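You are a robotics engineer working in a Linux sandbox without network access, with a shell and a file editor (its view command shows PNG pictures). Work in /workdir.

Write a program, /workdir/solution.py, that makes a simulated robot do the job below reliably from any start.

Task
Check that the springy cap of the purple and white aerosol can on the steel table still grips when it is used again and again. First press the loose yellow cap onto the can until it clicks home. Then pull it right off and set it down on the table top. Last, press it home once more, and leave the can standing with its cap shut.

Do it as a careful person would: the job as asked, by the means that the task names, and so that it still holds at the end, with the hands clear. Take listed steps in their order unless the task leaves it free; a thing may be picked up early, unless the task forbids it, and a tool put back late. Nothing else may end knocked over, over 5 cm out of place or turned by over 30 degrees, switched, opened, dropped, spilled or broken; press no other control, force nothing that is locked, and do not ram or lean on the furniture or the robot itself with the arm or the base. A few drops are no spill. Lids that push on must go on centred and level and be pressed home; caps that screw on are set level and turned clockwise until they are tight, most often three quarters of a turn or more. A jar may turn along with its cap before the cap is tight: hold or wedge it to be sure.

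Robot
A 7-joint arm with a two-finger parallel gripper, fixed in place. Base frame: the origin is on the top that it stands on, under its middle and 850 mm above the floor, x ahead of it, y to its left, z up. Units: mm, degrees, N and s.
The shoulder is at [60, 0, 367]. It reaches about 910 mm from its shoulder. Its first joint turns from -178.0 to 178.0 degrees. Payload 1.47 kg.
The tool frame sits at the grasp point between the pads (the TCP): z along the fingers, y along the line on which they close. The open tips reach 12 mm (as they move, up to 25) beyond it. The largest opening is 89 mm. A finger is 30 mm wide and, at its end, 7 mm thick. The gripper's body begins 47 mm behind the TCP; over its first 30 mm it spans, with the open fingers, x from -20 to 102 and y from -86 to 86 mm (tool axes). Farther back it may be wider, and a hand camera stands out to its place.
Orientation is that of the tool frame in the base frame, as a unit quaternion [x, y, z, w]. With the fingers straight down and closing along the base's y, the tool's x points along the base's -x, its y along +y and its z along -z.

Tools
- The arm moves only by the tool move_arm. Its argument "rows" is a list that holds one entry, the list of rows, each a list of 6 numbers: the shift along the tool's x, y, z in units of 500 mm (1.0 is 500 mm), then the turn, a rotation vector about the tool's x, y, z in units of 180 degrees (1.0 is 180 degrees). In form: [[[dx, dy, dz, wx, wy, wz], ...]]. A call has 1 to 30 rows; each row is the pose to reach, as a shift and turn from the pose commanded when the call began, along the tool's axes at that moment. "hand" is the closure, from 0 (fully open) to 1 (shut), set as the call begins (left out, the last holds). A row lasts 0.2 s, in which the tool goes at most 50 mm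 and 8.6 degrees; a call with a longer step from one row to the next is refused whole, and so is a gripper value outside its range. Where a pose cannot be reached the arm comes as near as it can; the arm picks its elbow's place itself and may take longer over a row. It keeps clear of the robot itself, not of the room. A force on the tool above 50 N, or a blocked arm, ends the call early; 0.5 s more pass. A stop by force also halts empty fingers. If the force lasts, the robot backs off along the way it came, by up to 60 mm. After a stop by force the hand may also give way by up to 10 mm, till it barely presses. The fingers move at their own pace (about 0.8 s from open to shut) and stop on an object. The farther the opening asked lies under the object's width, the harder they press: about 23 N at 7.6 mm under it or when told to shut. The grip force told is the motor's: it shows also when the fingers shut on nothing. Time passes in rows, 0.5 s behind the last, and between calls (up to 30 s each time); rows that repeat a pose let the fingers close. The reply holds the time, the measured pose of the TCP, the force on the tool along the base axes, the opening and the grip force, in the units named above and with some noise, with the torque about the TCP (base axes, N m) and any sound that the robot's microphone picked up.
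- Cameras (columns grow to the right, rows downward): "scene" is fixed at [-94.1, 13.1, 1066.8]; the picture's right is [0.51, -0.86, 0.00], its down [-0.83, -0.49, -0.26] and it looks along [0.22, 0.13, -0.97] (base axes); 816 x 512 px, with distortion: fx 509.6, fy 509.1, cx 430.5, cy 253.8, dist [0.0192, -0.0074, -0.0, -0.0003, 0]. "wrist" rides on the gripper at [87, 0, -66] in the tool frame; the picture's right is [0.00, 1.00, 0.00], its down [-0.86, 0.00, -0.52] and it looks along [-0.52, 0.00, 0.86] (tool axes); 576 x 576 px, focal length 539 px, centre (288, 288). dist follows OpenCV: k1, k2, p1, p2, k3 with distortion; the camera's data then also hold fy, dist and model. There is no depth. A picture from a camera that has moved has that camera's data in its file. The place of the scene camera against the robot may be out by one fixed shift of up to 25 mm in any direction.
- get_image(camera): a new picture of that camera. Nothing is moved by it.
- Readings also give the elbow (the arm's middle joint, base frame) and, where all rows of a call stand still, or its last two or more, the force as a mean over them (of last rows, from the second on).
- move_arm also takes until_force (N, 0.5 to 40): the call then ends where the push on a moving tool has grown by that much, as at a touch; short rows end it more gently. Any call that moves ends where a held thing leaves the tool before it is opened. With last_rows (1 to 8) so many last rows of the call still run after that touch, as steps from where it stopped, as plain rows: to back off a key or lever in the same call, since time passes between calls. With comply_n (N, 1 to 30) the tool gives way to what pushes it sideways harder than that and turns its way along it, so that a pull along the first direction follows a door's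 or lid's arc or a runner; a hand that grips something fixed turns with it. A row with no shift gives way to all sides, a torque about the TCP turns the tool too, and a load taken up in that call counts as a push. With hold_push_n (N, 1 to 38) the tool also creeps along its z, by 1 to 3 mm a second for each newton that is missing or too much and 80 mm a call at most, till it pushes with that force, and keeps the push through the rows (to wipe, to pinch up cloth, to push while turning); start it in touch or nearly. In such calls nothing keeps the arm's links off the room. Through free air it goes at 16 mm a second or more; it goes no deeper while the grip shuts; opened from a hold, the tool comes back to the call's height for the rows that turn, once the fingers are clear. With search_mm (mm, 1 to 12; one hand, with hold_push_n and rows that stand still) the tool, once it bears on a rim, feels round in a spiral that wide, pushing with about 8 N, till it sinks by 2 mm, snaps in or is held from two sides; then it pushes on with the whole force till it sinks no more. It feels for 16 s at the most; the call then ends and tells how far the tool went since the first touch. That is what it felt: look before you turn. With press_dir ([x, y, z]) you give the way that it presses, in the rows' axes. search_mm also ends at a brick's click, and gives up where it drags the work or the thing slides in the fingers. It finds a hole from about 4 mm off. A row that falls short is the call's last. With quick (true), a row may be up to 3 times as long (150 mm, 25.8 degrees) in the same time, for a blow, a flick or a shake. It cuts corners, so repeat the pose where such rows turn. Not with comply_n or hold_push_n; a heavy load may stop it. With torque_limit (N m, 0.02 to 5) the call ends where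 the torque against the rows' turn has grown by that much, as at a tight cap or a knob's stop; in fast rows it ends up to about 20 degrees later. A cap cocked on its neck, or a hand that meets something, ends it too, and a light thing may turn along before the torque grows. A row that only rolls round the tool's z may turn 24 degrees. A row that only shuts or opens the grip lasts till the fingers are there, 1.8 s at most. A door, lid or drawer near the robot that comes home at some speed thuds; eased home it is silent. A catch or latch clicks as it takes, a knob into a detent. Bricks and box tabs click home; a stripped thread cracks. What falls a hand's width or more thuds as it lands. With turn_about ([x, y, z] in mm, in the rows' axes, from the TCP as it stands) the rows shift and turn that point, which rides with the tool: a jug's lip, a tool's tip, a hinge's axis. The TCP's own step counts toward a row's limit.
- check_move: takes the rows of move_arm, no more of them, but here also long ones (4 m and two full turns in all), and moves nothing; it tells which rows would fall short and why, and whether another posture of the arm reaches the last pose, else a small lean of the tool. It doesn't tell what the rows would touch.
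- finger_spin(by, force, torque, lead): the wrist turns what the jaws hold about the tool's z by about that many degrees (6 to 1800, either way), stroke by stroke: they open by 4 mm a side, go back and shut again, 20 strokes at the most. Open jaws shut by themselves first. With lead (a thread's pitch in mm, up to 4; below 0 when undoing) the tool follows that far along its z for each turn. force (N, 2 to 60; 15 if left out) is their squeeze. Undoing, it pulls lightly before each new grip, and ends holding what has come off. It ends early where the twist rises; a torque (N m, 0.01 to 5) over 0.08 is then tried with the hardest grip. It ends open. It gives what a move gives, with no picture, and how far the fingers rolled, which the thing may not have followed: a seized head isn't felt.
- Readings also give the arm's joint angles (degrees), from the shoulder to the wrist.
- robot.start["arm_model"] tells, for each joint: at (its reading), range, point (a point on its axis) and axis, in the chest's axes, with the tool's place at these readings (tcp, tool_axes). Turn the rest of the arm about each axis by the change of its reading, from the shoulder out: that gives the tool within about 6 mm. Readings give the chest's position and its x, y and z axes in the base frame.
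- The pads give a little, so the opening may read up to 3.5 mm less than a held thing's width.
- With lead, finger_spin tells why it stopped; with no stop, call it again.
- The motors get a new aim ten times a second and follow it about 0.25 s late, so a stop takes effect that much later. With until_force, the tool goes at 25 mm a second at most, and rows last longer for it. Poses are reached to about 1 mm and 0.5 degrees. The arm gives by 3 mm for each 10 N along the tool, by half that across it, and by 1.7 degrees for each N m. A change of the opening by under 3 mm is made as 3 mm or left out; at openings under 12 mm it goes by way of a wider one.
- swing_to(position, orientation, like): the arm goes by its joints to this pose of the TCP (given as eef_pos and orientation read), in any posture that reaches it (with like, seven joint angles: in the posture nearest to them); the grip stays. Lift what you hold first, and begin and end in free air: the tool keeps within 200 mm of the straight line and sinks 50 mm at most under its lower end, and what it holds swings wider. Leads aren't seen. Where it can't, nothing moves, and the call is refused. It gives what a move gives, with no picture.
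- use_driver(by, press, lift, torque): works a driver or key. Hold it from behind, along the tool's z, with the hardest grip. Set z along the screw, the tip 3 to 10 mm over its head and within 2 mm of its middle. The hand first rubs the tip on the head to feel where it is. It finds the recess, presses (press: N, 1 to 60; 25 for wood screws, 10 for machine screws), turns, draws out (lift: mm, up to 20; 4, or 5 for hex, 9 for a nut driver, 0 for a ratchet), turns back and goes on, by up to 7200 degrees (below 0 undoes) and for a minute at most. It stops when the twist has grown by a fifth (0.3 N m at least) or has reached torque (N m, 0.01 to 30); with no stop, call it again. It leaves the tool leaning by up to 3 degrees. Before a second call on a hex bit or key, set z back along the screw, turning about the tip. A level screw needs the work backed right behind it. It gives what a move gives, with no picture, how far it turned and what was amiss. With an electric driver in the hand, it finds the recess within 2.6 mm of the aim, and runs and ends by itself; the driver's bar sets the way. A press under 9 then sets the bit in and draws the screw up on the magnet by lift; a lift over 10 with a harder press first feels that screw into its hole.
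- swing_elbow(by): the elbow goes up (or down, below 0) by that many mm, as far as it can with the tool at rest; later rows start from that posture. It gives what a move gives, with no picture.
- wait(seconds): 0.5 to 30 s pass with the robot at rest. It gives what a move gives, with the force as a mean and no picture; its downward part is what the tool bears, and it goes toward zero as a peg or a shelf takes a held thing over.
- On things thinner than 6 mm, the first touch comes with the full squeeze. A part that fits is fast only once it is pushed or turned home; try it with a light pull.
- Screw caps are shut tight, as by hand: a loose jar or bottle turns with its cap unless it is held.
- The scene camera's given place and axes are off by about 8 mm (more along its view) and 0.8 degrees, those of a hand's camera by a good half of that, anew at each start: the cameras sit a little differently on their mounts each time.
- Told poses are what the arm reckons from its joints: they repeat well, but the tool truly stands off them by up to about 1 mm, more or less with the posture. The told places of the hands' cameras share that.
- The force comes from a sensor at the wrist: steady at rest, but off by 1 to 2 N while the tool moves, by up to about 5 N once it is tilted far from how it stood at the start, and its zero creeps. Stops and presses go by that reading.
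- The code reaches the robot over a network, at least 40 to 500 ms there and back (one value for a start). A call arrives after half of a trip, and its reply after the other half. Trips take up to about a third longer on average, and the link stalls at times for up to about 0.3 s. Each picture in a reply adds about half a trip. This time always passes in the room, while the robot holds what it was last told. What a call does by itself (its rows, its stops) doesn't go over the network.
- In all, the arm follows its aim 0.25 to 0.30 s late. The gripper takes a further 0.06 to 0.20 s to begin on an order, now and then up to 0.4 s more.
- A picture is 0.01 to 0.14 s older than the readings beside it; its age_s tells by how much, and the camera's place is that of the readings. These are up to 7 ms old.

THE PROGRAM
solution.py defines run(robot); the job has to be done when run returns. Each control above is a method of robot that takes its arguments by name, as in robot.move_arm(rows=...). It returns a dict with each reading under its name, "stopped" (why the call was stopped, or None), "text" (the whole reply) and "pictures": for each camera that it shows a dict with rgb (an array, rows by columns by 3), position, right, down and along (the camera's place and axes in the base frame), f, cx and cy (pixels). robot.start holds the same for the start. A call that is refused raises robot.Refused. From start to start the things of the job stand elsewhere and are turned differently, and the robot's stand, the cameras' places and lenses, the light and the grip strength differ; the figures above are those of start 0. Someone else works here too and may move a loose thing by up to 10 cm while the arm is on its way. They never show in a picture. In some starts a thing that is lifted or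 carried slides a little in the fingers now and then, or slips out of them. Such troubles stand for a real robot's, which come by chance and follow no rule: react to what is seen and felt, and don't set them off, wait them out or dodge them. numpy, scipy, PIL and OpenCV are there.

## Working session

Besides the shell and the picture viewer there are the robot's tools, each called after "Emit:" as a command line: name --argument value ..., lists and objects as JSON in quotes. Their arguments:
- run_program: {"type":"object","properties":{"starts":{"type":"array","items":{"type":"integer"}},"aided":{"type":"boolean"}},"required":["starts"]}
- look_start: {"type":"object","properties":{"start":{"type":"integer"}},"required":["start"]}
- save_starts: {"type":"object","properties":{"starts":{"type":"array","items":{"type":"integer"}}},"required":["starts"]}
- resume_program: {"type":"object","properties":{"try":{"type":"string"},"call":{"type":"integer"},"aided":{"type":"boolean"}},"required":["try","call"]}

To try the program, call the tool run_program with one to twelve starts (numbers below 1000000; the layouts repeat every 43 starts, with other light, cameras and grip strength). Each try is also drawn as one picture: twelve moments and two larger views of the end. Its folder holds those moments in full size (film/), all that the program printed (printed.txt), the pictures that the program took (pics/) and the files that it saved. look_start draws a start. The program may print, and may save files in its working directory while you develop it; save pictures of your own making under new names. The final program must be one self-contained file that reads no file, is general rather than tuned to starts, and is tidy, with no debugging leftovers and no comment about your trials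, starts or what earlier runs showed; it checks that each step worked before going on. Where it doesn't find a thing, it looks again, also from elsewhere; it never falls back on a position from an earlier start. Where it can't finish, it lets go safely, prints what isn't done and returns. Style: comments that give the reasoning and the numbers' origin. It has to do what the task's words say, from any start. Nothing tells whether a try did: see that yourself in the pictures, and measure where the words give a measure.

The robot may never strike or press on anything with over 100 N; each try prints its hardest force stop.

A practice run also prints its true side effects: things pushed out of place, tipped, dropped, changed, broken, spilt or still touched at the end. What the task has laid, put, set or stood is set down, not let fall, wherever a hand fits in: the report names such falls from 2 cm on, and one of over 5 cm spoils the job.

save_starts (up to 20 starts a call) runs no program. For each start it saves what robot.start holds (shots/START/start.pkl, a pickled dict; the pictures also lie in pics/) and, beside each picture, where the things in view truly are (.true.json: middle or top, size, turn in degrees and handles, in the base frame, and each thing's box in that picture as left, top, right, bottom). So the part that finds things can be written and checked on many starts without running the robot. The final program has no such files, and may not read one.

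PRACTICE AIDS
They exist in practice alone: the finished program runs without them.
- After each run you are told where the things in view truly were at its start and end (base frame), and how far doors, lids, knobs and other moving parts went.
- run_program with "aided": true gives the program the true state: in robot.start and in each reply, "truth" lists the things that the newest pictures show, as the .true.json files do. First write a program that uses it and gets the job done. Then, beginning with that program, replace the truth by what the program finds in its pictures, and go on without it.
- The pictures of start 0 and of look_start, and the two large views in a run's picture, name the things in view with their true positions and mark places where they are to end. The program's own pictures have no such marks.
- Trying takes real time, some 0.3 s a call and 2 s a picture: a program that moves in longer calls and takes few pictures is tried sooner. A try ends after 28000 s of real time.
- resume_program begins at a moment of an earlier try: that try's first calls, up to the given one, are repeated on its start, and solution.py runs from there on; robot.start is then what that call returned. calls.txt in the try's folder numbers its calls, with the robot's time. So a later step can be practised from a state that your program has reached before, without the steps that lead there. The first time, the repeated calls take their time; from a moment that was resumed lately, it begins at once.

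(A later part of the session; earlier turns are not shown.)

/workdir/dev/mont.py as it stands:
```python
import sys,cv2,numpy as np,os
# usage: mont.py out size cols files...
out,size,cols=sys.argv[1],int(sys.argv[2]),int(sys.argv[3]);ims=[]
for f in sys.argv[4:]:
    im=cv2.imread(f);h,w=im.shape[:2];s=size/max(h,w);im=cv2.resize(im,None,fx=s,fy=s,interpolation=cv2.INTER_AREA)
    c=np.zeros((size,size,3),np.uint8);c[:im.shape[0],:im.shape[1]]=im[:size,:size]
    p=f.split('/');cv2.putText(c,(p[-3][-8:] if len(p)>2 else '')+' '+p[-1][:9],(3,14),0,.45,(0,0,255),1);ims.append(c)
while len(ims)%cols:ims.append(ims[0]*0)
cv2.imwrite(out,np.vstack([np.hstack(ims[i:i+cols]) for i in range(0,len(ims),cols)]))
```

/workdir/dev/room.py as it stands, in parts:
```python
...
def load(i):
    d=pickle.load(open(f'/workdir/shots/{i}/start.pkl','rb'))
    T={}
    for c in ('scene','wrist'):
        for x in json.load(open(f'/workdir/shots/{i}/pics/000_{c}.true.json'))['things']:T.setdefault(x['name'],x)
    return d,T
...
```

Emit:
run_program --starts '[1,27,41,38,12,42]' --aided true

```text
start 1: the program ran to its end; ended at 183 s after 119 calls; force stops 0; side effects: none; picture: runs/048_start1/film.png
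truly, at the start (base frame, mm): aerosol can middle [36.0, -226.0, 115.0], turned 9.0 degrees; steel side table top [153.0, -87.0, 0.0], turned -135.0 degrees; white hand towel middle [393.0, -241.0, 272.0], its own corners [[456.0, -176.0, 73.0], [331.0, -313.0, 75.0], [331.0, -317.0, 107.0], [464.0, -183.0, 107.0]], 5% lying open; paper roll of the paper towel holder middle [393.0, -201.0, 826.0], turned to 0.0 degrees (shut 0.0, open 360.0); lid middle [269.0, -127.0, 30.0], turned -135.0 degrees
truly, at the end (base frame, mm): aerosol can middle [36.0, -226.0, 115.0], turned 5.0 degrees; steel side table top [153.0, -87.0, 0.0], turned -135.0 degrees; lid middle [36.0, -226.0, 230.0], turned 122.0 degrees; white hand towel middle [393.0, -241.0, 272.0], its own corners [[456.0, -176.0, 73.0], [331.0, -313.0, 75.0], [331.0, -317.0, 107.0], [464.0, -183.0, 107.0]], 5% lying open; lever of the door to the golf den middle [-42.0, -531.0, 92.0], turned to -0.0 degrees (shut 0.0, open 40.0); nail brush middle [318.0, -247.0, 15.0], turned -135.0 degrees
truly, parts that move: paper roll of the paper towel holder turns from 0 (shut) to 360 (open) degrees: 0 at the start, 0 to 0 on the way, 0 at the end; lever of the door to the golf den turns from 0 (shut) to 40 (open) degrees: -0 at the start, -0 to -0 on the way, -0 at the end
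_can/carry [  40.6 -182.2  243.5] F [-0.1 -0.2 -5.4] w 64.7 g 24.9   
98 t154 return_can/carry [  41.2 -189.2  243.8] F [ 0.1 -0.3 -5.1] w 64.7 g 25.8   
99 t154 return_can/carry [  40.7 -194.8  243.2] F [ 0.1  0.  -5.3] w 64.7 g 25.1   
100 t155 return_can/carry [  41.1 -202.   244.5] F [1.4 1.8 4.6] w 65.3 g 7.5   
101 t157 return_can/cap_is_off/lift [  41.6 -202.1  253.2] F [ 0.2  0.  -5.2] w 64.7 g 25.9   
102 t160 return_can/stand_can [  41.9 -202.5  244.8] F [ 0.6  0.2 -2.9] w 64.7 g 24.9  stopped in row 9: the force on the tool changed by as much as wa 
103 t161 return_can/release/grip [  41.4 -201.5  244.9] F [ 0.2  0.  -0.6] w 88.8 g 0.0   
104 t163 return_can/release [  41.5 -201.6  295.1] F [ 0.1 -0.3 -0.2] w 88.8 g 0.1   
105 return_can/grip_can/over_shut_can PIC wrist [('aer', [35.0, -195.0, 115.0], 0), ('lid', [35.0, -195.0, 230.0], 0)]
     can [  39.1 -196.6    3.5] [ 0.2 -0.7] sup [0.  0.7 0.8 0.5 1.  0.9 0.5 0.6]
     seated [  39.3 -198.5  201.8] [ 0.8 -1.1] sup [0.7 1.  1.  0.9]
     diff [-0.5  0.4 -1.7]
106 t164 return_can/grip_can [  39.2 -199.3  289.7] F [ 0.2  0.1 -0.1] w 88.8 g 0.0   
107 t168 return_can/grip_can [  40.3 -199.   233.1] F [ 0.3 -0.4  0.1] w 88.8 g 0.2   
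108 t169 return_can/grip_can/grip [  40.4 -199.   233.2] F [ 0.6 -0.   0.5] w 64.7 g 25.2   
109 t171 return_can/lift [  40.1 -199.3  242.7] F [ 0.1 -0.1 -5.1] w 64.7 g 25.2   
110 t172 return_can/carry [  41.2 -201.9  243. ] F [ 0.1 -0.4 -5.3] w 64.7 g 24.4   
111 t173 return_can/carry [  41.7 -208.5  243.2] F [ 0.2  0.1 -5.4] w 64.7 g 24.3   
112 t174 return_can/carry [  41.6 -215.2  241.9] F [ 0.1  0.2 -5.1] w 64.7 g 24.8   
113 t174 return_can/carry [  41.6 -221.2  242.7] F [ 0.7  0.6 -5. ] w 64.7 g 25.1   
114 t175 return_can/carry [  42.3 -228.9  242.3] F [ 0.1  0.  -4.9] w 64.7 g 24.9   
115 t178 return_can/stand_can [  41.7 -229.1  233. ] F [ 0.1  0.3 -2.8] w 64.7 g 24.7  stopped in row 10: the force on the tool changed by as much as w 
116 t180 return_can/release/grip [  42.5 -228.5  233.1] F [ 0.2 -0.2 -0.4] w 88.8 g 0.1   
117 t181 return_can/release [  42.7 -228.2  295.7] F [ 0.2 -0.2  0.1] w 88.8 g 0.0   
118 over_shut_can PIC wrist [('aer', [36.0, -226.0, 115.0], 0), ('lid', [36.0, -226.0, 230.0], 0)]
     can [  39.9 -226.4    3.2] [ 0.3 -0.6] sup [0.  0.8 0.8 0.6 0.8 0.8 0.6 1. ]
     seated [  40.3 -228.3  201.7] [ 1.  -0.8] sup [1. 1. 1. 1.]
     diff [-0.6  0.3 -1.5]
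Done
119 t182 draw_in [  44.6 -199.2  319.1] F [-0.1 -0.3  0. ] w 88.8 g 0.0

start 27: the program ran to its end; ended at 170 s after 111 calls; force stops 0; side effects: tile foam can was pushed out of place; tile foam can/cap is still touched; picture: runs/048_start27/film.png
truly, at the start (base frame, mm): aerosol can middle [393.0, 232.0, 115.0], turned 107.0 degrees; white hand towel middle [275.0, 357.0, 272.0], its own corners [[211.0, 421.0, 73.0], [348.0, 296.0, 75.0], [352.0, 296.0, 106.0], [218.0, 429.0, 107.0]], 5% lying open; paper roll of the paper towel holder middle [236.0, 358.0, 826.0], turned to 0.0 degrees (shut 0.0, open 360.0); lid middle [163.0, 233.0, 30.0], turned -45.0 degrees; nail brush middle [283.0, 283.0, 15.0], turned -45.0 degrees
truly, at the end (base frame, mm): aerosol can middle [206.0, 200.0, 115.0], turned -39.0 degrees; lid middle [222.0, 188.0, 303.0], turned 4.0 degrees; white hand towel middle [275.0, 358.0, 272.0], its own corners [[210.0, 421.0, 73.0], [348.0, 298.0, 75.0], [352.0, 297.0, 106.0], [217.0, 429.0, 108.0]], 5% lying open; nail brush middle [283.0, 283.0, 15.0], turned -45.0 degrees
truly, parts that move: paper roll of the paper towel holder turns from 0 (shut) to 360 (open) degrees: 0 at the start, 0 to 0 on the way, 0 at the end; lever of the door to the golf den turns from 0 (shut) to 40 (open) degrees: -0 at the start, -0 to -0 on the way, -0 at the end
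, 2)]
92 t142 pull_cap/find/swing_to [  29.7 -213.   319.7] F [-0.9 -0.4  1.3] w 65.3 g 11.9 [-10 -86 -42 153 -49 117 -23]  
93 pull_cap/find/note PIC wrist [('aer', [206.0, 200.0, 115.0], 0), ('lid', [31.0, -213.0, 303.0], 2)]
     can None
Not done: the can cannot be found
94 t145 let_go/set_down_cap/lower_cap/go_over/swing_to [139.1 161.8 320. ] F [-0.2 -0.7  1.4] w 65.3 g 11.5 [ 62 -51   1 156   1  87  -1]  
96 t147 let_go/set_down_cap/lower_cap/go_over [179.6 241.4 269.9] F [ 0.  -0.7  1.4] w 65.3 g 11.5 [ 61 -26   3 150   1  68  -1]  
97 let_go/set_down_cap/lower_cap PIC wrist [('aer', [206.0, 200.0, 115.0], 0), ('lid', [180.0, 242.0, 253.0], 2)]
     held [186.1 241.7 228.4] [1.2 2.2] sup [1.  0.7 0.  0.9]
98 t149 let_go/set_down_cap/lower_cap [178.8 242.1 256.3] F [-0.2 -0.4  1.5] w 61.7 g 5.2  stopped in row 2: the force on the tool changed by as much as wa 
99 t150 let_go/set_down_cap/lower_cap/go_over/draw_in [138.8 160.2 319.9] F [ 0.2 -0.3  1.2] w 61.1 g 4.5 [ 60 -51   3 156   2  87  -3]  
100 t152 let_go/set_down_cap/lower_cap/go_over/swing_to [171.  166.1 319.6] F [-0.9 -0.4  1. ] w 61.1 g 4.0 [ 43 -53   1 158  11  82  50]  
102 t154 let_go/set_down_cap/lower_cap/go_over [221.1 240.3 270.5] F [-0.9 -0.4  0.9] w 61.1 g 4.8 [ 43 -27   5 151  14  63  50]  
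103 let_go/set_down_cap/lower_cap PIC wrist [('aer', [206.0, 200.0, 115.0], 0), ('lid', [221.0, 240.0, 246.0], 4)]
     held [223.1 233.5 224.8] [ 4.4 -0.8] sup [1.  0.9 0.  1. ]
104 t156 let_go/set_down_cap/lower_cap [221.7 240.9 255.7] F [-0.3 -0.2  3.4] w 62.7 g 7.3  stopped in row 2: the force on the tool changed by as much as wa 
105 t158 let_go/set_down_cap/lower_cap/go_over/draw_in [170.3 165.8 319.2] F [-0.8 -0.4  0.9] w 62.4 g 7.0 [ 41 -52   3 158  12  82  49]  
106 t161 let_go/set_down_cap/lower_cap/go_over/swing_to [222.3 190.1 319.6] F [-0.1 -0.3 -1.1] w 62.4 g 7.7 [ 24 -63  20 164  24  68 153]  
108 t163 let_go/set_down_cap/lower_cap/go_over [262.1 238.4 270.4] F [-0.3  0.  -1.2] w 62.4 g 7.2 [ 21 -42  29 162  29  48 153]  
109 let_go/set_down_cap/lower_cap PIC wrist [('aer', [206.0, 200.0, 115.0], 0), ('lid', [261.0, 239.0, 253.0], 5)]
     held [253.4 241.6 226.1] [ 2.3 -4.4] sup [1.  0.9 0.  1. ]
110 t168 let_go/set_down_cap/lower_cap [268.  237.5 166.7] F [-0.6 -0.5  1. ] w 62.4 g 6.7  stopped in row 5: the force on the tool changed by as much as wa 
Could not let go: there is no room to set the cap down
111 t170 draw_in [223.5 187.4 320.3] F [-0.2 -0.2 -1. ] w 62.4 g 7.1

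start 41: the program ran to its end; ended at 196 s after 101 calls; force stops 0; side effects: den door was changed; picture: runs/048_start41/film.png
truly, at the start (base frame, mm): aerosol can middle [11.0, -189.0, 115.0], turned 131.0 degrees; steel side table top [97.0, -170.0, 0.0], turned -180.0 degrees; lever of the door to the golf den middle [-355.0, -346.0, 92.0], turned to -0.0 degrees (shut 0.0, open 40.0); white hand towel middle [158.0, -448.0, 272.0], its own corners [[248.0, -447.0, 73.0], [64.0, -456.0, 75.0], [60.0, -458.0, 107.0], [249.0, -457.0, 107.0]], 5% lying open
truly, at the end (base frame, mm): aerosol can middle [12.0, -185.0, 115.0], turned 135.0 degrees; steel side table top [97.0, -170.0, 0.0], turned -180.0 degrees; lid middle [12.0, -185.0, 230.0], turned -27.0 degrees; white hand towel middle [158.0, -448.0, 272.0], its own corners [[248.0, -447.0, 73.0], [64.0, -456.0, 75.0], [60.0, -458.0, 107.0], [249.0, -457.0, 107.0]], 5% lying open; nail brush middle [100.0, -400.0, 15.0], turned -180.0 degrees; lever of the door to the golf den middle [-358.0, -226.0, 92.0], turned to -0.0 degrees (shut 0.0, open 40.0)
truly, parts that move: lever of the door to the golf den turns from 0 (shut) to 40 (open) degrees: -0 at the start, -0 to -0 on the way, -0 at the end
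 249.3] F [ 0.2 -0.4 -0.2] w 64.3 g 15.2   
84 press_cap/line_up PIC wrist [('aer', [3.0, -168.0, 115.0], 0), ('lid', [4.0, -167.0, 247.0], 0)]
     held [   4.6 -164.4  219.7] [-0.6  0.2] sup [1.  0.7 0.  0.8]
     can [   4.4 -165.7    3.4] [-0.2  0. ] sup [0.1 0.9 0.8 0.8 1.  0.7 0.3 0.7]
     diff [ 0.9  1.1 16.4]
85 t168 press_cap/line_up [   3.8 -165.6  251.6] F [ 0.2 -0.2 -0.4] w 64.3 g 15.1   
86 press_cap/line_up PIC wrist [('aer', [3.0, -168.0, 115.0], 0), ('lid', [3.0, -168.0, 249.0], 0)]
     held [   3.8 -165.3  221.8] [-0.6  0.3] sup [1.  0.7 0.  0.8]
     can [   4.4 -165.7    3.3] [-0.2  0. ] sup [0.1 0.9 0.8 0.7 1.  0.8 0.1 0.8]
     diff [ 0.2  0.4 18.6]
87 t172 press_cap [   3.4 -166.3  232. ] F [ 0.1 -0.1 -0.6] w 64.3 g 27.0  stopped in row 16: the force on the tool changed by as much as w ['heard: snap']
88 t175 press_cap/release/grip [   4.2 -165.4  231.5] F [ 0.  -0.1  0. ] w 88.3 g 0.0   
89 t176 press_cap/release [   3.6 -165.7  295.9] F [-0.2 -0.1  0.3] w 88.3 g 0.0   
90 return_can/grip_can/over_shut_can PIC wrist [('aer', [3.0, -168.0, 115.0], 0), ('lid', [3.0, -168.0, 230.0], 0)]
     can [   5.  -165.2    3.2] [-0.3 -0.1] sup [0.  0.8 0.8 0.7 1.  0.9 0.7 0.8]
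     seated [   4.2 -164.8  201.1] [-0.4 -0.8] sup [0.7 0.8 0.9 1. ]
     diff [ 0.2  0.8 -2.1]
91 t178 return_can/grip_can [   4.3 -165.1  289.4] F [0.2 0.1 0.3] w 88.3 g 0.2   
92 t181 return_can/grip_can [   4.  -166.2  233. ] F [ 0.3 -0.4  0.1] w 88.3 g 0.0   
93 t183 return_can/grip_can/grip [   3.8 -166.3  233.1] F [-0.1 -0.3  0.4] w 64.3 g 25.3   
94 t186 return_can/lift [   4.  -166.2  243.5] F [ 0.3 -0.1 -4.9] w 64.3 g 24.6   
95 t186 return_can/carry [   7.9 -169.4  243.2] F [ 0.5 -0.4 -4.9] w 64.3 g 24.7   
96 t188 return_can/carry [  12.3 -187.3  243.3] F [ 0.1  0.  -5.2] w 64.3 g 25.7   
97 t190 return_can/stand_can [  11.8 -187.8  233.7] F [ 0.3 -0.1 -3.3] w 64.3 g 25.5  stopped in row 11: the force on the tool changed by as much as w 
98 t192 return_can/release/grip [  12.  -186.3  233.3] F [-0.1 -0.1 -0.7] w 88.3 g 0.2   
99 t194 return_can/release [  11.8 -185.7  294.9] F [ 0.4 -0.3 -0.4] w 88.3 g 0.3   
100 over_shut_can PIC wrist [('aer', [12.0, -185.0, 115.0], 0), ('lid', [12.0, -185.0, 230.0], 0)]
     can [  13.5 -182.8    3.5] [-0.3 -0.1] sup [0.  0.9 0.8 0.6 1.  0.9 0.7 0.9]
     seated [  12.7 -182.3  201.4] [-0.3 -0.8] sup [0.6 0.8 1.  1. ]
     diff [ 0.1  0.9 -2.2]
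Done
101 t195 draw_in [  12.3 -186.2  320.5] F [ 0.3 -0.7  0.3] w 88.3 g 0.1

start 38: the program ran to its end; ended at 169 s after 99 calls; force stops 0; side effects: none; picture: runs/048_start38/film.png
truly, at the start (base frame, mm): aerosol can middle [22.0, -213.0, 115.0], turned -10.0 degrees; steel side table top [83.0, -158.0, 0.0], turned -135.0 degrees; white hand towel middle [322.0, -311.0, 272.0], its own corners [[385.0, -247.0, 73.0], [261.0, -384.0, 75.0], [260.0, -387.0, 107.0], [393.0, -254.0, 107.0]], 5% lying open
truly, at the end (base frame, mm): aerosol can middle [21.0, -213.0, 115.0], turned -8.0 degrees; steel side table top [83.0, -158.0, 0.0], turned -135.0 degrees; lid middle [21.0, -213.0, 230.0], turned -125.0 degrees; white hand towel middle [322.0, -311.0, 272.0], its own corners [[385.0, -247.0, 73.0], [261.0, -384.0, 75.0], [260.0, -387.0, 107.0], [393.0, -254.0, 107.0]], 5% lying open
truly, parts that move: lever of the door to the golf den turns from 0 (shut) to 40 (open) degrees: -0 at the start, -0 to -0 on the way, -0 at the end
er', [18.0, -163.0, 115.0], 0), ('lid', [18.0, -161.0, 248.0], 0)]
     held [  14.8 -159.1  215. ] [ 1.  -0.1] sup [1.  0.5 0.  0.9]
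     can [  13.1 -159.8   -1.5] [ 0.6 -0.4] sup [0.3 0.5 0.8 1.  0.9 0.9 0.3 0.9]
     diff [-0.3  2.  16.5]
82 t143 press_cap/line_up [  17.4 -164.   252.6] F [ 0.4 -0.1  0.1] w 64.5 g 13.9   
83 press_cap/line_up PIC wrist [('aer', [18.0, -163.0, 115.0], 0), ('lid', [18.0, -163.0, 250.0], 0)]
     held [  15.  -160.9  217.1] [ 1.1 -0.2] sup [1.  0.6 0.  0.8]
     can [  13.  -159.7   -1.5] [ 0.6 -0.4] sup [0.4 0.8 0.8 0.9 0.9 0.9 0.2 0.9]
     diff [-0.   0.1 18.6]
84 t147 press_cap [  17.3 -164.7  233.1] F [0.4 0.9 1.3] w 64.5 g 26.8  stopped in row 16: the force on the tool changed by as much as w ['heard: snap']
85 t149 press_cap/release/grip [  17.4 -164.7  233.1] F [0.3 0.2 0.4] w 88.4 g 0.0   
86 t150 press_cap/release [  17.7 -163.9  295.2] F [0.4 0.3 0.1] w 88.4 g 0.1   
87 return_can/grip_can/over_shut_can PIC wrist [('aer', [18.0, -163.0, 115.0], 0), ('lid', [18.0, -163.0, 230.0], 0)]
     can [  12.6 -159.    -1. ] [ 0.5 -0.5] sup [0.  0.9 0.8 0.6 0.9 0.8 0.7 0.9]
     seated [  14.7 -159.6  196.4] [ 0.3 -1.3] sup [0.7 1.  1.  1. ]
     diff [ 0.3  1.  -2.6]
88 t152 return_can/grip_can [  14.3 -161.4  290.2] F [ 0.6 -0.1  0. ] w 88.4 g 0.1   
89 t155 return_can/grip_can [  14.  -160.1  232.3] F [ 0.5 -0.2  0.5] w 88.4 g 0.1   
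90 t157 return_can/grip_can/grip [  14.2 -160.3  232.8] F [ 1.2 -0.3  1.4] w 64.9 g 25.9   
91 t159 return_can/lift [  14.1 -159.9  242.4] F [ 0.6  0.1 -4.9] w 64.9 g 25.3   
92 t160 return_can/carry [  16.3 -169.5  242.3] F [ 0.5 -0.5 -4.8] w 64.5 g 25.8   
93 t161 return_can/carry [  16.3 -189.9  242.7] F [ 0.2  0.2 -4.6] w 64.5 g 25.4   
94 t162 return_can/carry [  19.3 -211.3  242.4] F [ 0.2 -0.3 -4.8] w 64.5 g 25.4   
95 t165 return_can/stand_can [  18.7 -212.6  233.1] F [ 0.3  0.  -4.8] w 64.5 g 25.5  stopped in row 11: the force on the tool changed by as much as w 
96 t166 return_can/release/grip [  19.1 -211.7  232.7] F [ 0.4  0.  -0.3] w 88.9 g 0.0   
97 t168 return_can/release [  19.  -211.   295.7] F [ 0.3  0.1 -0.1] w 88.9 g 0.1   
98 over_shut_can PIC wrist [('aer', [21.0, -213.0, 115.0], 0), ('lid', [21.0, -213.0, 230.0], 0)]
     can [  15.1 -210.    -1.1] [ 0.5 -0.4] sup [0.  0.5 0.8 0.8 0.9 0.9 0.6 0.9]
     seated [  17.1 -210.5  196.3] [ 0.5 -1.3] sup [0.9 0.9 1.  1. ]
     diff [ 0.1  1.  -2.5]
Done
99 t169 draw_in [  25.2 -177.7  319.1] F [0.3 0.  0.2] w 88.9 g 0.2

start 12: the program ran to its end; ended at 38 s after 36 calls; force stops 0; side effects: none; picture: runs/048_start12/film.png
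truly, at the start (base frame, mm): aerosol can middle [366.0, -81.0, 115.0], turned 130.0 degrees; white hand towel middle [398.0, 108.0, 272.0], its own corners [[397.0, 198.0, 73.0], [406.0, 13.0, 75.0], [408.0, 10.0, 107.0], [407.0, 198.0, 107.0]], 5% lying open; lever of the door to the golf den middle [296.0, -405.0, 92.0], turned to -0.0 degrees (shut 0.0, open 40.0); nail brush middle [350.0, 50.0, 15.0], turned -90.0 degrees
truly, at the end (base frame, mm): 
truly, parts that move: lever of the door to the golf den turns from 0 (shut) to 40 (open) degrees: -0 at the start, -0 to -0 on the way, -0 at the end
0.0, 30.0], 0)]
8 find REFUSED swing_to it found no way there; nothing moved [-90. -26.   0.  71.  -0. 148.  -0.]
9 find PIC scene [('aer', [366.0, -81.0, 115.0], 0), ('lid', [230.0, 100.0, 30.0], 0)]
10 t12 find/swing_to [ -20.4 -198.5  319.1] F [0.4 0.1 0.3] w 88.8 g 0.0 [-124  -54   -1  160   12   77   75]  
11 find/note PIC wrist [('aer', [366.0, -81.0, 115.0], 0)]
     can None
     cap 0.00 None
12 find PIC scene [('aer', [366.0, -81.0, 115.0], 0)]
13 t15 find/swing_to [  64.2 -215.3  319.6] F [ 0.3  0.  -0.3] w 88.8 g 0.0 [-100  -54   -1  159   11   77   76]  
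14 find/note PIC wrist [('aer', [366.0, -81.0, 115.0], 0)]
     can [366.  -82.1   5.1] [0.1 0.1] sup [1.  1.  0.7 0.7 1.  0.1 0.7 0.2]
     seated None
     cap 0.00 None
15 find PIC scene [('aer', [366.0, -81.0, 115.0], 0)]
16 t19 find/swing_to [ -92.4 -151.8  319.8] F [0.3 0.  0.2] w 88.8 g 0.1 [-145  -54   -2  159   10   77   76]  
17 find/note PIC wrist [('aer', [366.0, -81.0, 115.0], 0)]
     can None
     cap 0.00 None
18 find PIC scene [('aer', [366.0, -81.0, 115.0], 0)]
19 t23 find/swing_to [ 148.1 -196.6  320.1] F [ 0.1 -0.2  0.1] w 88.8 g 0.0 [-88 -54   8 159  18  79  68]  
20 find/note PIC wrist [('aer', [366.0, -81.0, 115.0], 0), ('lid', [230.0, 100.0, 30.0], 0)]
     can [365.5 -82.5   5.8] [-0.1  0.1] sup [1.  0.8 0.7 0.7 1.  0.8 0.6 0.9]
     seated None
     cap 0.00 None
21 find PIC scene [('aer', [366.0, -81.0, 115.0], 0), ('lid', [230.0, 100.0, 30.0], 0)]
22 t28 find/swing_to [-140.   -80.4  319.4] F [ 0.3 -0.1  0.1] w 88.8 g 0.1 [-154  -56  -14  160    1   76   87]  
23 find/note PIC wrist [('aer', [366.0, -81.0, 115.0], 0)]
     can None
     cap 0.00 None
24 find PIC scene []
25 find REFUSED swing_to it found no way there; nothing moved [-90. -26.   0.  71.  -0. 148.  -0.]
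26 find PIC scene []
27 find REFUSED swing_to it found no way there; nothing moved [-90. -26.   0.  71.  -0. 148.  -0.]
28 find PIC scene []
29 find REFUSED swing_to it found no way there; nothing moved [-90. -26.   0.  71.  -0. 148.  -0.]
30 find PIC scene []
31 find REFUSED swing_to it found no way there; nothing moved [-90. -26.   0.  71.  -0. 148.  -0.]
32 find PIC scene []
33 find REFUSED swing_to it found no way there; nothing moved [-90. -26.   0.  71.  -0. 148.  -0.]
34 find PIC scene []
35 find REFUSED swing_to it found no way there; nothing moved [-90. -26.   0.  71.  -0. 148.  -0.]
Not done: the cap cannot be found
36 t38 let_go/grip [-139.9  -80.8  319.4] F [ 0.4 -0.   0.1] w 88.8 g 0.0

start 42: the program ran to its end; ended at 157 s after 89 calls; force stops 0; side effects: none; picture: runs/048_start42/film.png
truly, at the start (base frame, mm): aerosol can middle [143.0, -194.0, 115.0], turned 4.0 degrees; lever of the door to the golf den middle [-78.0, -496.0, 92.0], turned to -0.0 degrees (shut 0.0, open 40.0); white hand towel middle [358.0, -204.0, 272.0], its own corners [[421.0, -139.0, 73.0], [298.0, -277.0, 74.0], [298.0, -281.0, 106.0], [429.0, -146.0, 108.0]], 5% lying open
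truly, at the end (base frame, mm): aerosol can middle [143.0, -193.0, 115.0], turned 4.0 degrees; lid middle [143.0, -193.0, 230.0], turned 175.0 degrees; white hand towel middle [358.0, -204.0, 272.0], its own corners [[421.0, -139.0, 73.0], [298.0, -277.0, 74.0], [298.0, -281.0, 106.0], [429.0, -146.0, 108.0]], 5% lying open; nail brush middle [283.0, -212.0, 15.0], turned -135.0 degrees
truly, parts that move: lever of the door to the golf den turns from 0 (shut) to 40 (open) degrees: -0 at the start, -0 to -0 on the way, -0 at the end
164.0, 115.0], 0), ('lid', [123.0, -163.0, 303.0], 0)]
     held [ 124.1 -162.1  275.1] [-0.  -0.1] sup [0.9 0.8 0.  0.8]
     can [ 122.5 -162.6    2.8] [ 0.2 -0.3] sup [0.  0.9 0.7 0.3 1.  0.7 0.7 1. ]
     diff [ 1.   1.6 72.3]
72 t130 press_cap/line_up [ 121.7 -164.   250.8] F [0.2 0.4 0. ] w 66.0 g 27.9   
73 press_cap/line_up PIC wrist [('aer', [122.0, -164.0, 115.0], 0), ('lid', [122.0, -165.0, 249.0], 0)]
     held [ 122.6 -163.5  221. ] [ 0.2 -0.4] sup [0.9 0.8 0.  0.8]
     can [ 122.5 -162.7    2.2] [ 0.1 -0.2] sup [0.2 1.  0.8 0.7 1.  1.  0.  0.9]
     diff [-0.2 -0.1 18.8]
74 t134 press_cap [ 122.1 -164.6  232.1] F [-0.1  0.9  0.9] w 66.0 g 28.2  stopped in row 16: the force on the tool changed by as much as w ['heard: snap']
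75 t136 press_cap/release/grip [ 122.1 -164.5  232. ] F [-0.1  0.6  0.1] w 88.8 g 0.1   
76 t138 press_cap/release [ 121.8 -163.7  294.5] F [ 0.   0.2 -0.1] w 88.8 g 0.1   
77 return_can/grip_can/over_shut_can PIC wrist [('aer', [122.0, -164.0, 115.0], 0), ('lid', [122.0, -164.0, 230.0], 0)]
     can [ 122.5 -161.9    3. ] [ 0.2 -0.5] sup [0.  0.9 0.7 0.5 1.  0.8 0.6 1. ]
     seated [ 122.8 -162.5  201.1] [ 0.3 -1. ] sup [0.9 1.  1.  1. ]
     diff [-0.4  0.9 -1.9]
78 t139 return_can/grip_can [ 122.7 -164.   290.8] F [ 0.1  0.4 -0.1] w 88.8 g 0.1   
79 t143 return_can/grip_can [ 123.2 -163.5  232.5] F [ 0.2  0.4 -0. ] w 88.8 g 0.1   
80 t145 return_can/grip_can/grip [ 123.1 -163.6  232.8] F [-0.4  0.2  0.6] w 66.0 g 28.1   
81 t147 return_can/lift [ 123.6 -163.7  242.8] F [ 0.1  0.5 -5.1] w 66.0 g 27.7   
82 t148 return_can/carry [ 125.1 -168.7  242.6] F [ 0.   0.4 -5. ] w 66.0 g 27.5   
83 t148 return_can/carry [ 133.8 -181.1  242.6] F [ 0.2  0.5 -5.1] w 66.0 g 28.1   
84 t150 return_can/carry [ 143.8 -192.4  242.5] F [ 0.1  0.5 -5.3] w 66.0 g 27.8   
85 t152 return_can/stand_can [ 144.1 -193.7  232.8] F [ 0.2  0.8 -3. ] w 66.0 g 27.7  stopped in row 10: the force on the tool changed by as much as w 
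86 t154 return_can/release/grip [ 144.  -193.6  232.7] F [ 0.2  0.8 -0.6] w 88.8 g 0.1   
87 t156 return_can/release [ 144.3 -192.6  295.7] F [ 0.   0.4 -0.2] w 88.8 g 0.0   
88 over_shut_can PIC wrist [('aer', [143.0, -193.0, 115.0], 0), ('lid', [143.0, -193.0, 230.0], 0)]
     can [ 142.7 -191.1    2.6] [ 0.2 -0.3] sup [0.  1.  0.7 0.5 1.  0.7 0.7 0.9]
     seated [ 143.1 -191.4  200.7] [ 0.3 -0.8] sup [0.6 1.  1.  1. ]
     diff [-0.3  0.8 -1.9]
Done
89 t157 draw_in [ 132.  -165.6  319.9] F [0.5 0.2 0. ] w 88.8 g 0.0
```

```bash
cd /workdir; python3 dev/brief.py 048; head -22 runs/048_start12/printed.txt | cut -c1-200; echo; head -32 runs/048_start41/printed.txt | cut -c1-200; echo; grep -v '^    ' runs/048_start27/printed.txt | sed -n 14,62p | cut -c1-220
```

```text
048_start1 t 182 pics 23 1:F ^ ^ 7:F 10:F 13:F 33:PRESS+ 57:pop@rub2 66:STOP@set_down_cap/lower_cap 87:PRESS+ Done
048_start12 t 38 pics 20 1:F 3:REF 4:F 7:F 8:REF 9:F 12:F 15:F 18:F 21:F 24:F 25:REF 26:F 27:REF 28:F 29:REF 30:F 31:REF 32:F 33:REF 34:F 35:REF Not done: the cap cannot be found
048_start27 t 170 pics 42 1:F 15:thud@swing_to[245, 146, 320] 15:LOST@press_cap/go_over/swing_to 40:PRESS+ 51:F 55:F 58:F 61:F 64:F 67:F 70:F 73:F 76:F 77:pop@swing_to[68, 214, 320] 79:F 82:F 85:F 88:F 91:F Not done: the can cannot be found 98:STOP@let_go/set_down_cap/lower_cap 104:STOP@let_go/set_down_cap/lower_cap 110:STOP@let_go/set_down_cap/lower_cap Could not let go: there is no room to set the cap down
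048_start38 t 169 pics 16 1:F 6:CHE 25:PRESS+ 48:pop@rub5 53:CHE 59:STOP@set_down_cap/lower_cap 65:CHE 84:PRESS+ Done
048_start41 t 195 pics 19 1:F 5:F 24:PRESS+ 54:pop@rub9 57:F 66:STOP@set_down_cap/lower_cap 87:PRESS+ Done
048_start42 t 157 pics 14 1:F ^ ^ 23:PRESS+ 46:pop@rub5 55:STOP@set_down_cap/lower_cap 74:PRESS+ Done
1 find PIC scene [('aer', [366.0, -81.0, 115.0], 0)]
2 t4 find/draw_in [ 274.4 -119.9  319.1] F [ 0.1  0.2 -0.4] w 88.8 g 0.0   
3 find REFUSED swing_to it found no way there; nothing moved [-90. -26.   0.  71.  -0. 148.  -0.]
4 find PIC scene [('aer', [366.0, -81.0, 115.0], 0), ('lid', [230.0, 100.0, 30.0], 0)]
5 t7 find/swing_to [ 147.  -196.2  319.9] F [0.3 0.  0. ] w 88.8 g 0.1 [-88 -54   7 159  18  80  68]  
6 find/note PIC wrist [('aer', [366.0, -81.0, 115.0], 0), ('lid', [230.0, 100.0, 30.0], 0)]
     can [365.  -82.5   5.7] [0.  0.1] sup [1.  0.8 0.7 0.7 1.  0.6 0.6 0.9]
     seated None
     cap 0.00 None
7 find PIC scene [('aer', [366.0, -81.0, 115.0], 0), ('lid', [230.0, 100.0, 30.0], 0)]
8 find REFUSED swing_to it found no way there; nothing moved [-90. -26.   0.  71.  -0. 148.  -0.]
9 find PIC scene [('aer', [366.0, -81.0, 115.0], 0), ('lid', [230.0, 100.0, 30.0], 0)]
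10 t12 find/swing_to [ -20.4 -198.5  319.1] F [0.4 0.1 0.3] w 88.8 g 0.0 [-124  -54   -1  160   12   77   75]  
11 find/note PIC wrist [('aer', [366.0, -81.0, 115.0], 0)]
     can None
     cap 0.00 None
12 find PIC scene [('aer', [366.0, -81.0, 115.0], 0)]
13 t15 find/swing_to [  64.2 -215.3  319.6] F [ 0.3  0.  -0.3] w 88.8 g 0.0 [-100  -54   -1  159   11   77   76]  
14 find/note PIC wrist [('aer', [366.0, -81.0, 115.0], 0)]
     can [366.  -82.1   5.1] [0.1 0.1] sup [1.  1.  0.7 0.7 1.  0.1 0.7 0.2]
     seated None
     cap 0.00 None

1 find PIC scene [('aer', [11.0, -189.0, 115.0], 0)]
2 t3 find/draw_in [ -48.9 -162.4  320. ] F [ 0.3 -0.1  0.2] w 88.8 g 0.1   
3 t4 find/swing_to [-110.5 -131.1  319.9] F [0.6 0.  0.4] w 88.8 g 0.1 [-152  -54   -2  159   10   77   76]  
4 find/note PIC wrist [('aer', [11.0, -189.0, 115.0], 0), ('lid', [150.0, -280.0, 30.0], 0)]
     can [   9.9 -190.4    2.2] [0.2 0. ] sup [0.5 1.  0.8 0.7 1.  0.8 0.6 0.7]
     seated None
     cap 0.00 None
5 find PIC scene [('aer', [11.0, -189.0, 115.0], 0), ('lid', [150.0, -280.0, 30.0], 0)]
6 t7 find/swing_to [  -6.4 -204.3  320.5] F [ 0.  -0.1  0. ] w 88.8 g 0.2 [-120  -54    0  159   12   78   75]  
7 find/note PIC wrist [('aer', [11.0, -189.0, 115.0], 0), ('lid', [150.0, -280.0, 30.0], 0)]
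     can [  12.1 -190.8    2.6] [-0.   0.2] sup [0.  1.  0.8 0.9 1.  0.4 0.5 0.8]
     seated None
     cap 0.99 [ 152.  -281.8   -0.2] [-0. -0.] sup [0.  1.  1.  0.2]
8 t10 press_cap/pick_cap/grasp_cap/go_over/swing_to [ 137.3 -237.3  320.2] F [ 0.1 -0.2 -0.1] w 88.8 g 0.0 [-102  -65   24  163   27   70  156]  
10 t12 press_cap/pick_cap/grasp_cap/go_over [ 151.7 -282.6  270.2] F [ 0.2 -0.3  0.1] w 88.8 g 0.1 [-104  -48   33  164   32   51  156]  
11 t18 press_cap/pick_cap/grasp_cap [ 152.9 -281.7  139.7] F [ 0.3 -0.4  0.4] w 88.8 g 0.0   
12 press_cap/pick_cap/grasp_cap/note PIC wrist [('aer', [11.0, -189.0, 115.0], 0), ('lid', [150.0, -280.0, 30.0], 0)]
     can None
     cap 0.98 [ 149.9 -282.8    0.8] [0.2 0. ] sup [0.  1.  1.  0.5]
13 t20 press_cap/pick_cap/grasp_cap [ 149.3 -282.7   94.7] F [ 0.3 -0.1  0.2] w 88.8 g 0.1   
14 t24 press_cap/pick_cap/grasp_cap [ 150.3 -283.2   32.7] F [-0.2 -0.4  0.4] w 88.8 g 0.1   
15 t25 press_cap/pick_cap/grasp_cap/grip [ 150.1 -283.1   33.1] F [ 0.  -0.3  1.4] w 61.2 g 5.4   
16 t27 press_cap/pick_cap/grasp_cap [ 149.8 -282.3   78.2] F [ 0.1  0.1 -0.1] w 61.2 g 5.2   
17 t29 press_cap/go_over/draw_in [ 135.2 -238.6  319.4] F [0.4 0.  0.3] w 61.2 g 4.9 [-94 -63  18 164  21  66 161]  
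18 t33 press_cap/go_over/swing_to [  16.2 -174.4  320.1] F [ 0.3 -0.2 -0.2] w 61.2 g 5.4 [-103  -51   -1  156    0   87    1]  
20 t35 press_cap/go_over [  12.3 -191.6  305.2] F [0.3 0.  0. ] w 61.2 g 5.3 [-103  -46   -1  156   -1   82    1]  
21 press_cap/line_up PIC wrist [('aer', [11.0, -189.0, 115.0], 0), ('lid', [12.0, -194.0, 302.0], 0)]
     held [  11.6 -192.1  275.4] [-0.  -0.3] sup [1.  0.8 0.  0.8]
     can [  12.4 -186.5    3.7] [-0.3 -0.1] sup [0.  0.9 0.8 0.5 1.  0.9 0.7 0.9]
     diff [ 0.2 -5.2 71.7]
22 t38 press_cap/line_up [  11.7 -185.7  250.9] F [0.6 0.1 0.2] w 65.3 g 17.7   
23 press_cap/line_up PIC wrist [('aer', [11.0, -189.0, 115.0], 0), ('lid', [11.0, -189.0, 249.0], 1)]

15 t28 press_cap/go_over/swing_to [244.8 145.6 320.2] F [ 0.6 -0.1 -1. ] w 58.7 g 0.1 [  65  -63  -16  163  -24   73 -123] the held thing left the tool; the commanded pose is now the meas ['heard: thud']
16 t30 press_cap/go_over/grip [244.9 145.7 320.3] F [ 0.6  0.  -1. ] w 54.8 g 0.1 [  65  -63  -16  163  -24   73 -123]  
17 press_cap/line_up PIC wrist [('aer', [393.0, 232.0, 115.0], 0), ('lid', [244.0, 146.0, 30.0], 0)]
18 t32 press_cap/release/grip [244.9 145.7 320.2] F [ 0.7 -0.  -1. ] w 88.8 g 0.1   
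19 t33 press_cap/release [245.3 146.2 295.2] F [ 0.3  0.  -1. ] w 88.8 g 0.1   
20 press_cap/note PIC wrist [('aer', [393.0, 232.0, 115.0], 0), ('lid', [244.0, 146.0, 30.0], 0)]
21 t35 press_cap/pick_cap/grasp_cap/go_over/draw_in [244.3 145.6 320.3] F [ 0.5 -0.3 -1.1] w 88.8 g 0.0 [  65  -64  -16  164  -24   72 -124]  
22 t40 press_cap/pick_cap/grasp_cap/go_over/swing_to [217.1 128.6 319.6] F [-0.9  0.2  0.6] w 88.8 g 0.0 [ 28 -52   0 158  10  81  56]  
24 t41 press_cap/pick_cap/grasp_cap/go_over [242.  149.3 270.3] F [-0.8 -0.2  0.5] w 88.8 g 0.1 [ 28 -41   2 161  12  67  55]  
25 t47 press_cap/pick_cap/grasp_cap [242.  150.1 140.2] F [-0.7  0.   0.7] w 88.8 g 0.0   
26 press_cap/pick_cap/grasp_cap/note PIC wrist [('aer', [393.0, 232.0, 115.0], 0), ('lid', [244.0, 146.0, 30.0], 0)]
27 t49 press_cap/pick_cap/grasp_cap [242.7 138.8  94.4] F [-0.7 -0.2  0.5] w 88.8 g 0.1   
28 t52 press_cap/pick_cap/grasp_cap [243.9 139.6  33.4] F [-0.7 -0.2  0.6] w 88.8 g 0.1   
29 t54 press_cap/pick_cap/grasp_cap/grip [243.8 139.5  33.6] F [-0.5 -0.1  1.2] w 61.7 g 4.9   
30 t55 press_cap/pick_cap/grasp_cap [243.1 139.2  77.7] F [-0.7  0.   0.6] w 61.7 g 5.0   
31 t57 press_cap/go_over/draw_in [221.2 122.  319.5] F [-0.8 -0.1  0.6] w 61.7 g 5.0 [ 29 -53  -3 158   8  81  57]  
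32 t60 press_cap/go_over/swing_to [264.3 143.9 319.9] F [ 0.  -0.4 -1.2] w 61.7 g 4.9 [  4 -66  25 163  29  70 154]  
34 t62 press_cap/go_over [391.3 234.6 304.9] F [ 0.  -0.3 -1.2] w 61.7 g 5.0 [-12 -27  45 142  26  48 160]  
35 press_cap/line_up PIC wrist [('aer', [393.0, 232.0, 115.0], 0), ('lid', [394.0, 236.0, 301.0], 1)]
36 t64 press_cap/line_up [392.4 230.9 251. ] F [-0.1 -0.1 -1. ] w 65.7 g 11.5   
37 press_cap/line_up PIC wrist [('aer', [393.0, 232.0, 115.0], 0), ('lid', [395.0, 233.0, 248.0], 0)]
38 t66 press_cap/line_up [391.3 230.  252.8] F [ 0.2  0.  -1.2] w 65.7 g 13.0   
39 press_cap/line_up PIC wrist [('aer', [393.0, 232.0, 115.0], 0), ('lid', [394.0, 232.0, 250.0], 0)]
40 t71 press_cap [393.5 231.8 229. ] F [-1.6 -1.6 12.2] w 65.7 g 20.7   ['heard: snap']
41 t73 press_cap/release/grip [393.2 231.6 229. ] F [ 0.  -0.3 -0.8] w 88.8 g 0.0   
42 t75 press_cap/release [390.9 230.5 287.8] F [ 0.2 -0.2 -1.1] w 88.8 g 0.1   
43 pull_cap/grip_can/over_shut_can PIC wrist [('aer', [393.0, 232.0, 115.0], 0), ('lid', [393.0, 232.0, 230.0], 0)]
44 t76 pull_cap/grip_can [388.7 233.7 290.4] F [ 0.  -0.2 -1.2] w 88.8 g 0.1   
45 t80 pull_cap/grip_can [387.6 233.7 232.8] F [ 0.3 -0.1 -1. ] w 88.8 g 0.0   
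46 t82 pull_cap/grip_can/grip [387.8 233.4 233.4] F [ 0.8 -0.8  0. ] w 66.0 g 21.0   
47 t84 pull_cap/lift [388.2 234.2 242.6] F [ 0.9 -0.5 -2. ] w 65.7 g 21.1   
48 t86 pull_cap/cap_is_off/lift [388.7 234.4 253.9] F [ 0.3 -0.  -0.3] w 65.7 g 20.4   
49 t88 pull_cap [387.8 234.4 304.1] F [ 0.2  0.2 -5.9] w 65.7 g 12.9   
50 pull_cap/note PIC wrist [('aer', [389.0, 236.0, 165.0], 0), ('lid', [390.0, 236.0, 278.0], 1)]
51 pull_cap/find PIC scene [('aer', [389.0, 236.0, 165.0], 0), ('lid', [390.0, 236.0, 278.0], 1)]
52 t90 pull_cap/find/draw_in [263.6 145.2 319.1] F [ 0.4  0.1 -5.8] w 65.7 g 12.4   
53 t96 pull_cap/find/swing_to [176.  181.  320.1] F [ 0.6 -0.3 -4.9] w 65.7 g 12.0 [ 70 -54   0 159 -12  78 -74]  
54 pull_cap/find/note PIC wrist [('aer', [178.0, 180.0, 181.0], 0), ('lid', [178.0, 180.0, 294.0], 1)]
55 pull_cap/find PIC scene [('aer', [178.0, 180.0, 181.0], 0), ('lid', [178.0, 179.0, 294.0], 1)]
56 t98 pull_cap/find/swing_to [157.6 191.9 319.9] F [ 1.6 -0.2 -4.9] w 65.7 g 12.9 [ 75 -54   1 159 -12  77 -75]  
57 pull_cap/find/note PIC wrist [('aer', [165.0, 190.0, 181.0], 2), ('lid', [161.0, 191.0, 294.0], 2)]
58 pull_cap/find PIC scene [('aer', [165.0, 189.0, 181.0], 2), ('lid', [161.0, 190.0, 294.0], 2)]
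59 t102 pull_cap/find/swing_to [227.8 135.1 319.8] F [-0.7  0.1 -4.5] w 65.7 g 12.4 [ 26 -54   0 159  12  77  74]  
60 pull_cap/find/note PIC wrist [('aer', [222.0, 140.0, 181.0], 2), ('lid', [225.0, 137.0, 294.0], 2)]
61 pull_cap/find PIC scene [('aer', [222.0, 140.0, 181.0], 2), ('lid', [225.0, 137.0, 294.0], 2)]
62 t107 pull_cap/find/swing_to [224.2 137.8 320. ] F [ 0.8 -0.5 -4.6] w 65.7 g 12.6 [ 52 -54   0 159 -12  78 -75]  
63 pull_cap/find/note PIC wrist [('aer', [229.0, 133.0, 181.0], 2), ('lid', [226.0, 135.0, 294.0], 2)]
64 pull_cap/find PIC scene [('aer', [229.0, 133.0, 181.0], 2), ('lid', [226.0, 135.0, 294.0], 2)]
65 t111 pull_cap/find/swing_to [219.5 144.3 319.8] F [-0.9 -0.2 -5.1] w 65.7 g 13.0 [ 28 -54   1 160  13  78  73]  
```

View /workdir/runs/048_start41/film.png

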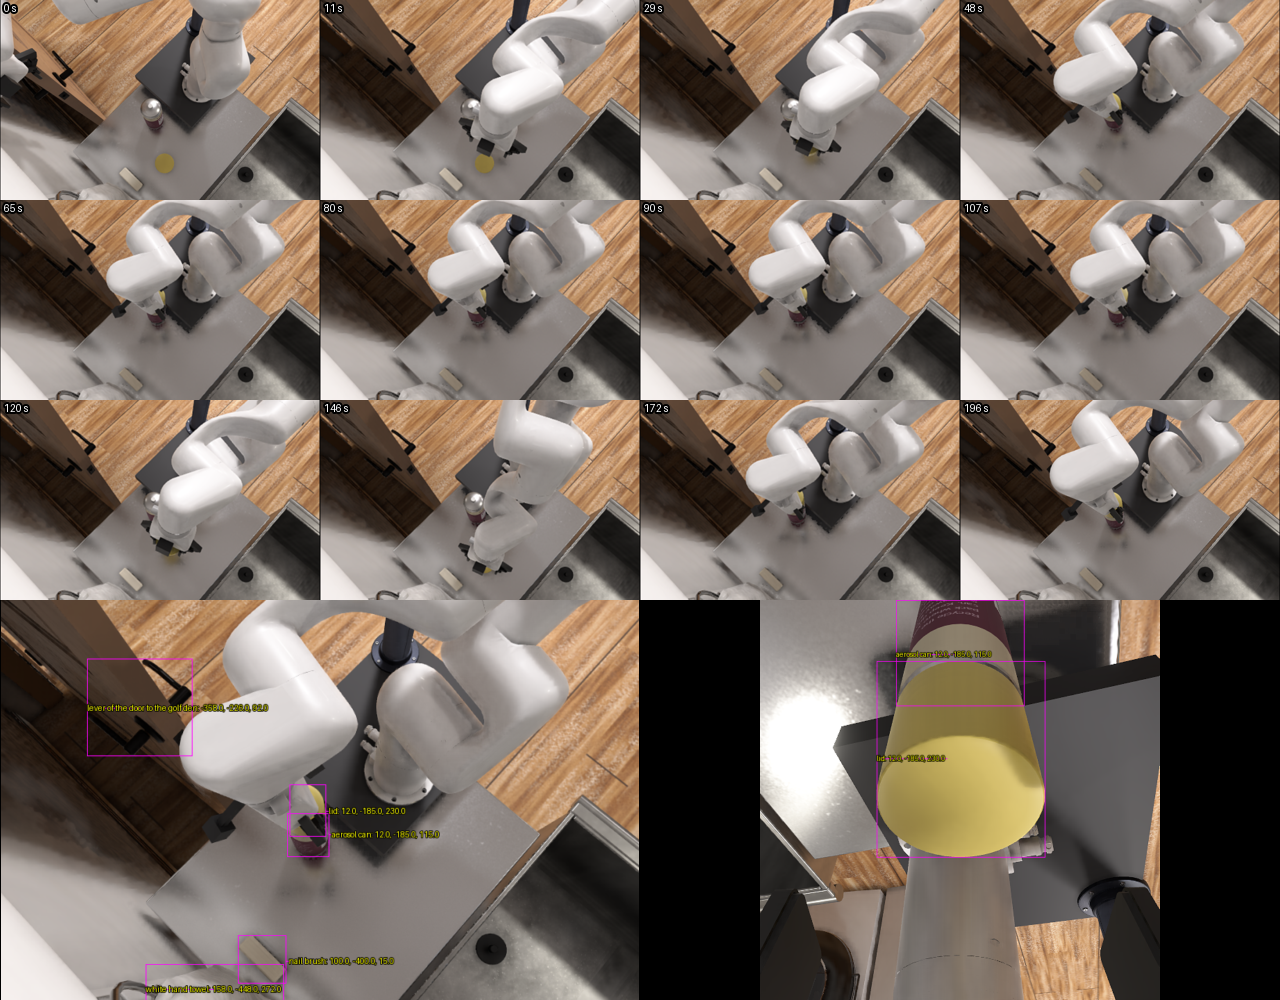

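```bash
cd /workdir; ls runs/048_start41/film runs/048_start41/pics | head -40; head -8 runs/048_start41/calls.txt | cut -c1-400; python3 dev/mont.py dev/m.jpg 640 2 runs/048_start41/pics/000_scene.png runs/048_start41/pics/000_wrist.png $(ls runs/048_start41/pics/*scene.png | sed -n 3p) $(ls runs/048_start41/pics/*wrist.png | sed -n 2p); python3 -c "
import pickle,json
d=pickle.load(open('shots/41/start.pkl','rb'));print(d['text'][:600])
for c in('scene','wrist'):
  for t in json.load(open('shots/41/pics/000_%s.true.json'%c))['things']:print(c,t)
"
```

```text
runs/048_start41/film:
00_0s.png
01_11s.png
02_29s.png
03_48s.png
04_65s.png
05_80s.png
06_90s.png
07_107s.png
08_120s.png
09_146s.png
10_172s.png
11_196s.png

runs/048_start41/pics:
000_scene.json
000_scene.png
000_wrist.json
000_wrist.png
001_scene.json
001_scene.png
004_wrist.json
004_wrist.png
005_scene.json
005_scene.png
007_wrist.json
007_wrist.png
014_wrist.json
014_wrist.png
026_wrist.json
026_wrist.png
028_wrist.json
028_wrist.png
033_wrist.json
033_wrist.png
075_wrist.json
075_wrist.png
076_scene.json
076_scene.png
079_wrist.json
1 0.1 s get_image
2 3.0 s move_arm
3 4.5 s swing_to
4 4.7 s get_image
5 5.4 s get_image
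6 7.2 s swing_to
7 7.3 s get_image
8 10.5 s swing_to
time: 0.0
eef_pos: [-200.4, -389.1, 418.9]
orientation: [0.0, 1.0, 0.0, 0.0]
force: [0.0, 0.0, 0.0]
moment: [0.0, 0.0, 0.0]
grip_width: 88.8
grasp_force: 0.1
joint angles: [-126.0, -2.2, 2.2, 104.3, 0.1, 77.9, 56.1]
elbow: [37.9, -34.0, 661.9]
chest position: [-0.2, -0.2, 367.1]
chest axes: [[1.0, 0.0, 0.0], [0.0, 1.0, 0.0], [0.0, 0.0, 1.0]]
scene {'name': 'aerosol can', 'centre': [11.0, -189.0, 115.0], 'size': [66.0, 66.0, 230.0], 'yaw': 131.0, 'tilt': 0, 'foot_top_z': [0.0, 230.0], 'box': [357, 251, 416, 329]}
scene {'name': 'steel side table', 'top': [97.0, -170.0, 0.0], 'size': [420.0, 540.0], 'yaw': -180.0}
scene {'name': 'lever of the door to the golf den', 'centre': [-355.0, -346.0, 92.0], 'handles': [[-395.0, -415.0, 95.0], [-384.0, -271.0, 95.0]], 'moves': 'turns', 'axis': [-0.08, -1.0, 0.0], 'pivot': [-330.0, -348.0, 91.0], 'now': -0.0, 'shut_open': [0.0, 40.0], 'box': [53, 129, 187, 256]}
scene {'name': 'white hand towel', 'centre': [158.0, -448.0, 272.0], 'corners': [[252.0, -456.0, 157.0], [252.0, -447.0, 260.0], [65.0, -449.0, 143.0], [60.0, -458.0, 107.0]], 'top_z': 453.0, 'own_corners': [[248.0, -447.0, 73.0], [64.0, -456.0, 75.0], [60.0, -458.0, 107.0], [249.0, -457.0, 107.0]], 'lies_open': 0.05, 'box': [185, 466, 361, 523]}
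wrist {'name': 'aerosol can', 'centre': [11.0, -189.0, 115.0], 'size': [66.0, 66.0, 230.0], 'yaw': 131.0, 'tilt': 0, 'foot_top_z': [0.0, 230.0], 'box': [446, 267, 576, 443]}
wrist {'name': 'steel side table', 'top': [97.0, -170.0, 0.0], 'size': [420.0, 540.0], 'yaw': -180.0}
wrist {'name': 'lever of the door to the golf den', 'centre': [-355.0, -346.0, 92.0], 'handles': [[-395.0, -415.0, 95.0], [-384.0, -271.0, 95.0]], 'moves': 'turns', 'axis': [-0.08, -1.0, 0.0], 'pivot': [-330.0, -348.0, 91.0], 'now': -0.0, 'shut_open': [0.0, 40.0]}
wrist {'name': 'white hand towel', 'centre': [158.0, -448.0, 272.0], 'corners': [[252.0, -456.0, 157.0], [252.0, -447.0, 260.0], [65.0, -449.0, 143.0], [60.0, -458.0, 107.0]], 'top_z': 453.0, 'own_corners': [[248.0, -447.0, 73.0], [64.0, -456.0, 75.0], [60.0, -458.0, 107.0], [249.0, -457.0, 107.0]], 'lies_open': 0.05, 'box': [182, 377, 256, 576]}
```

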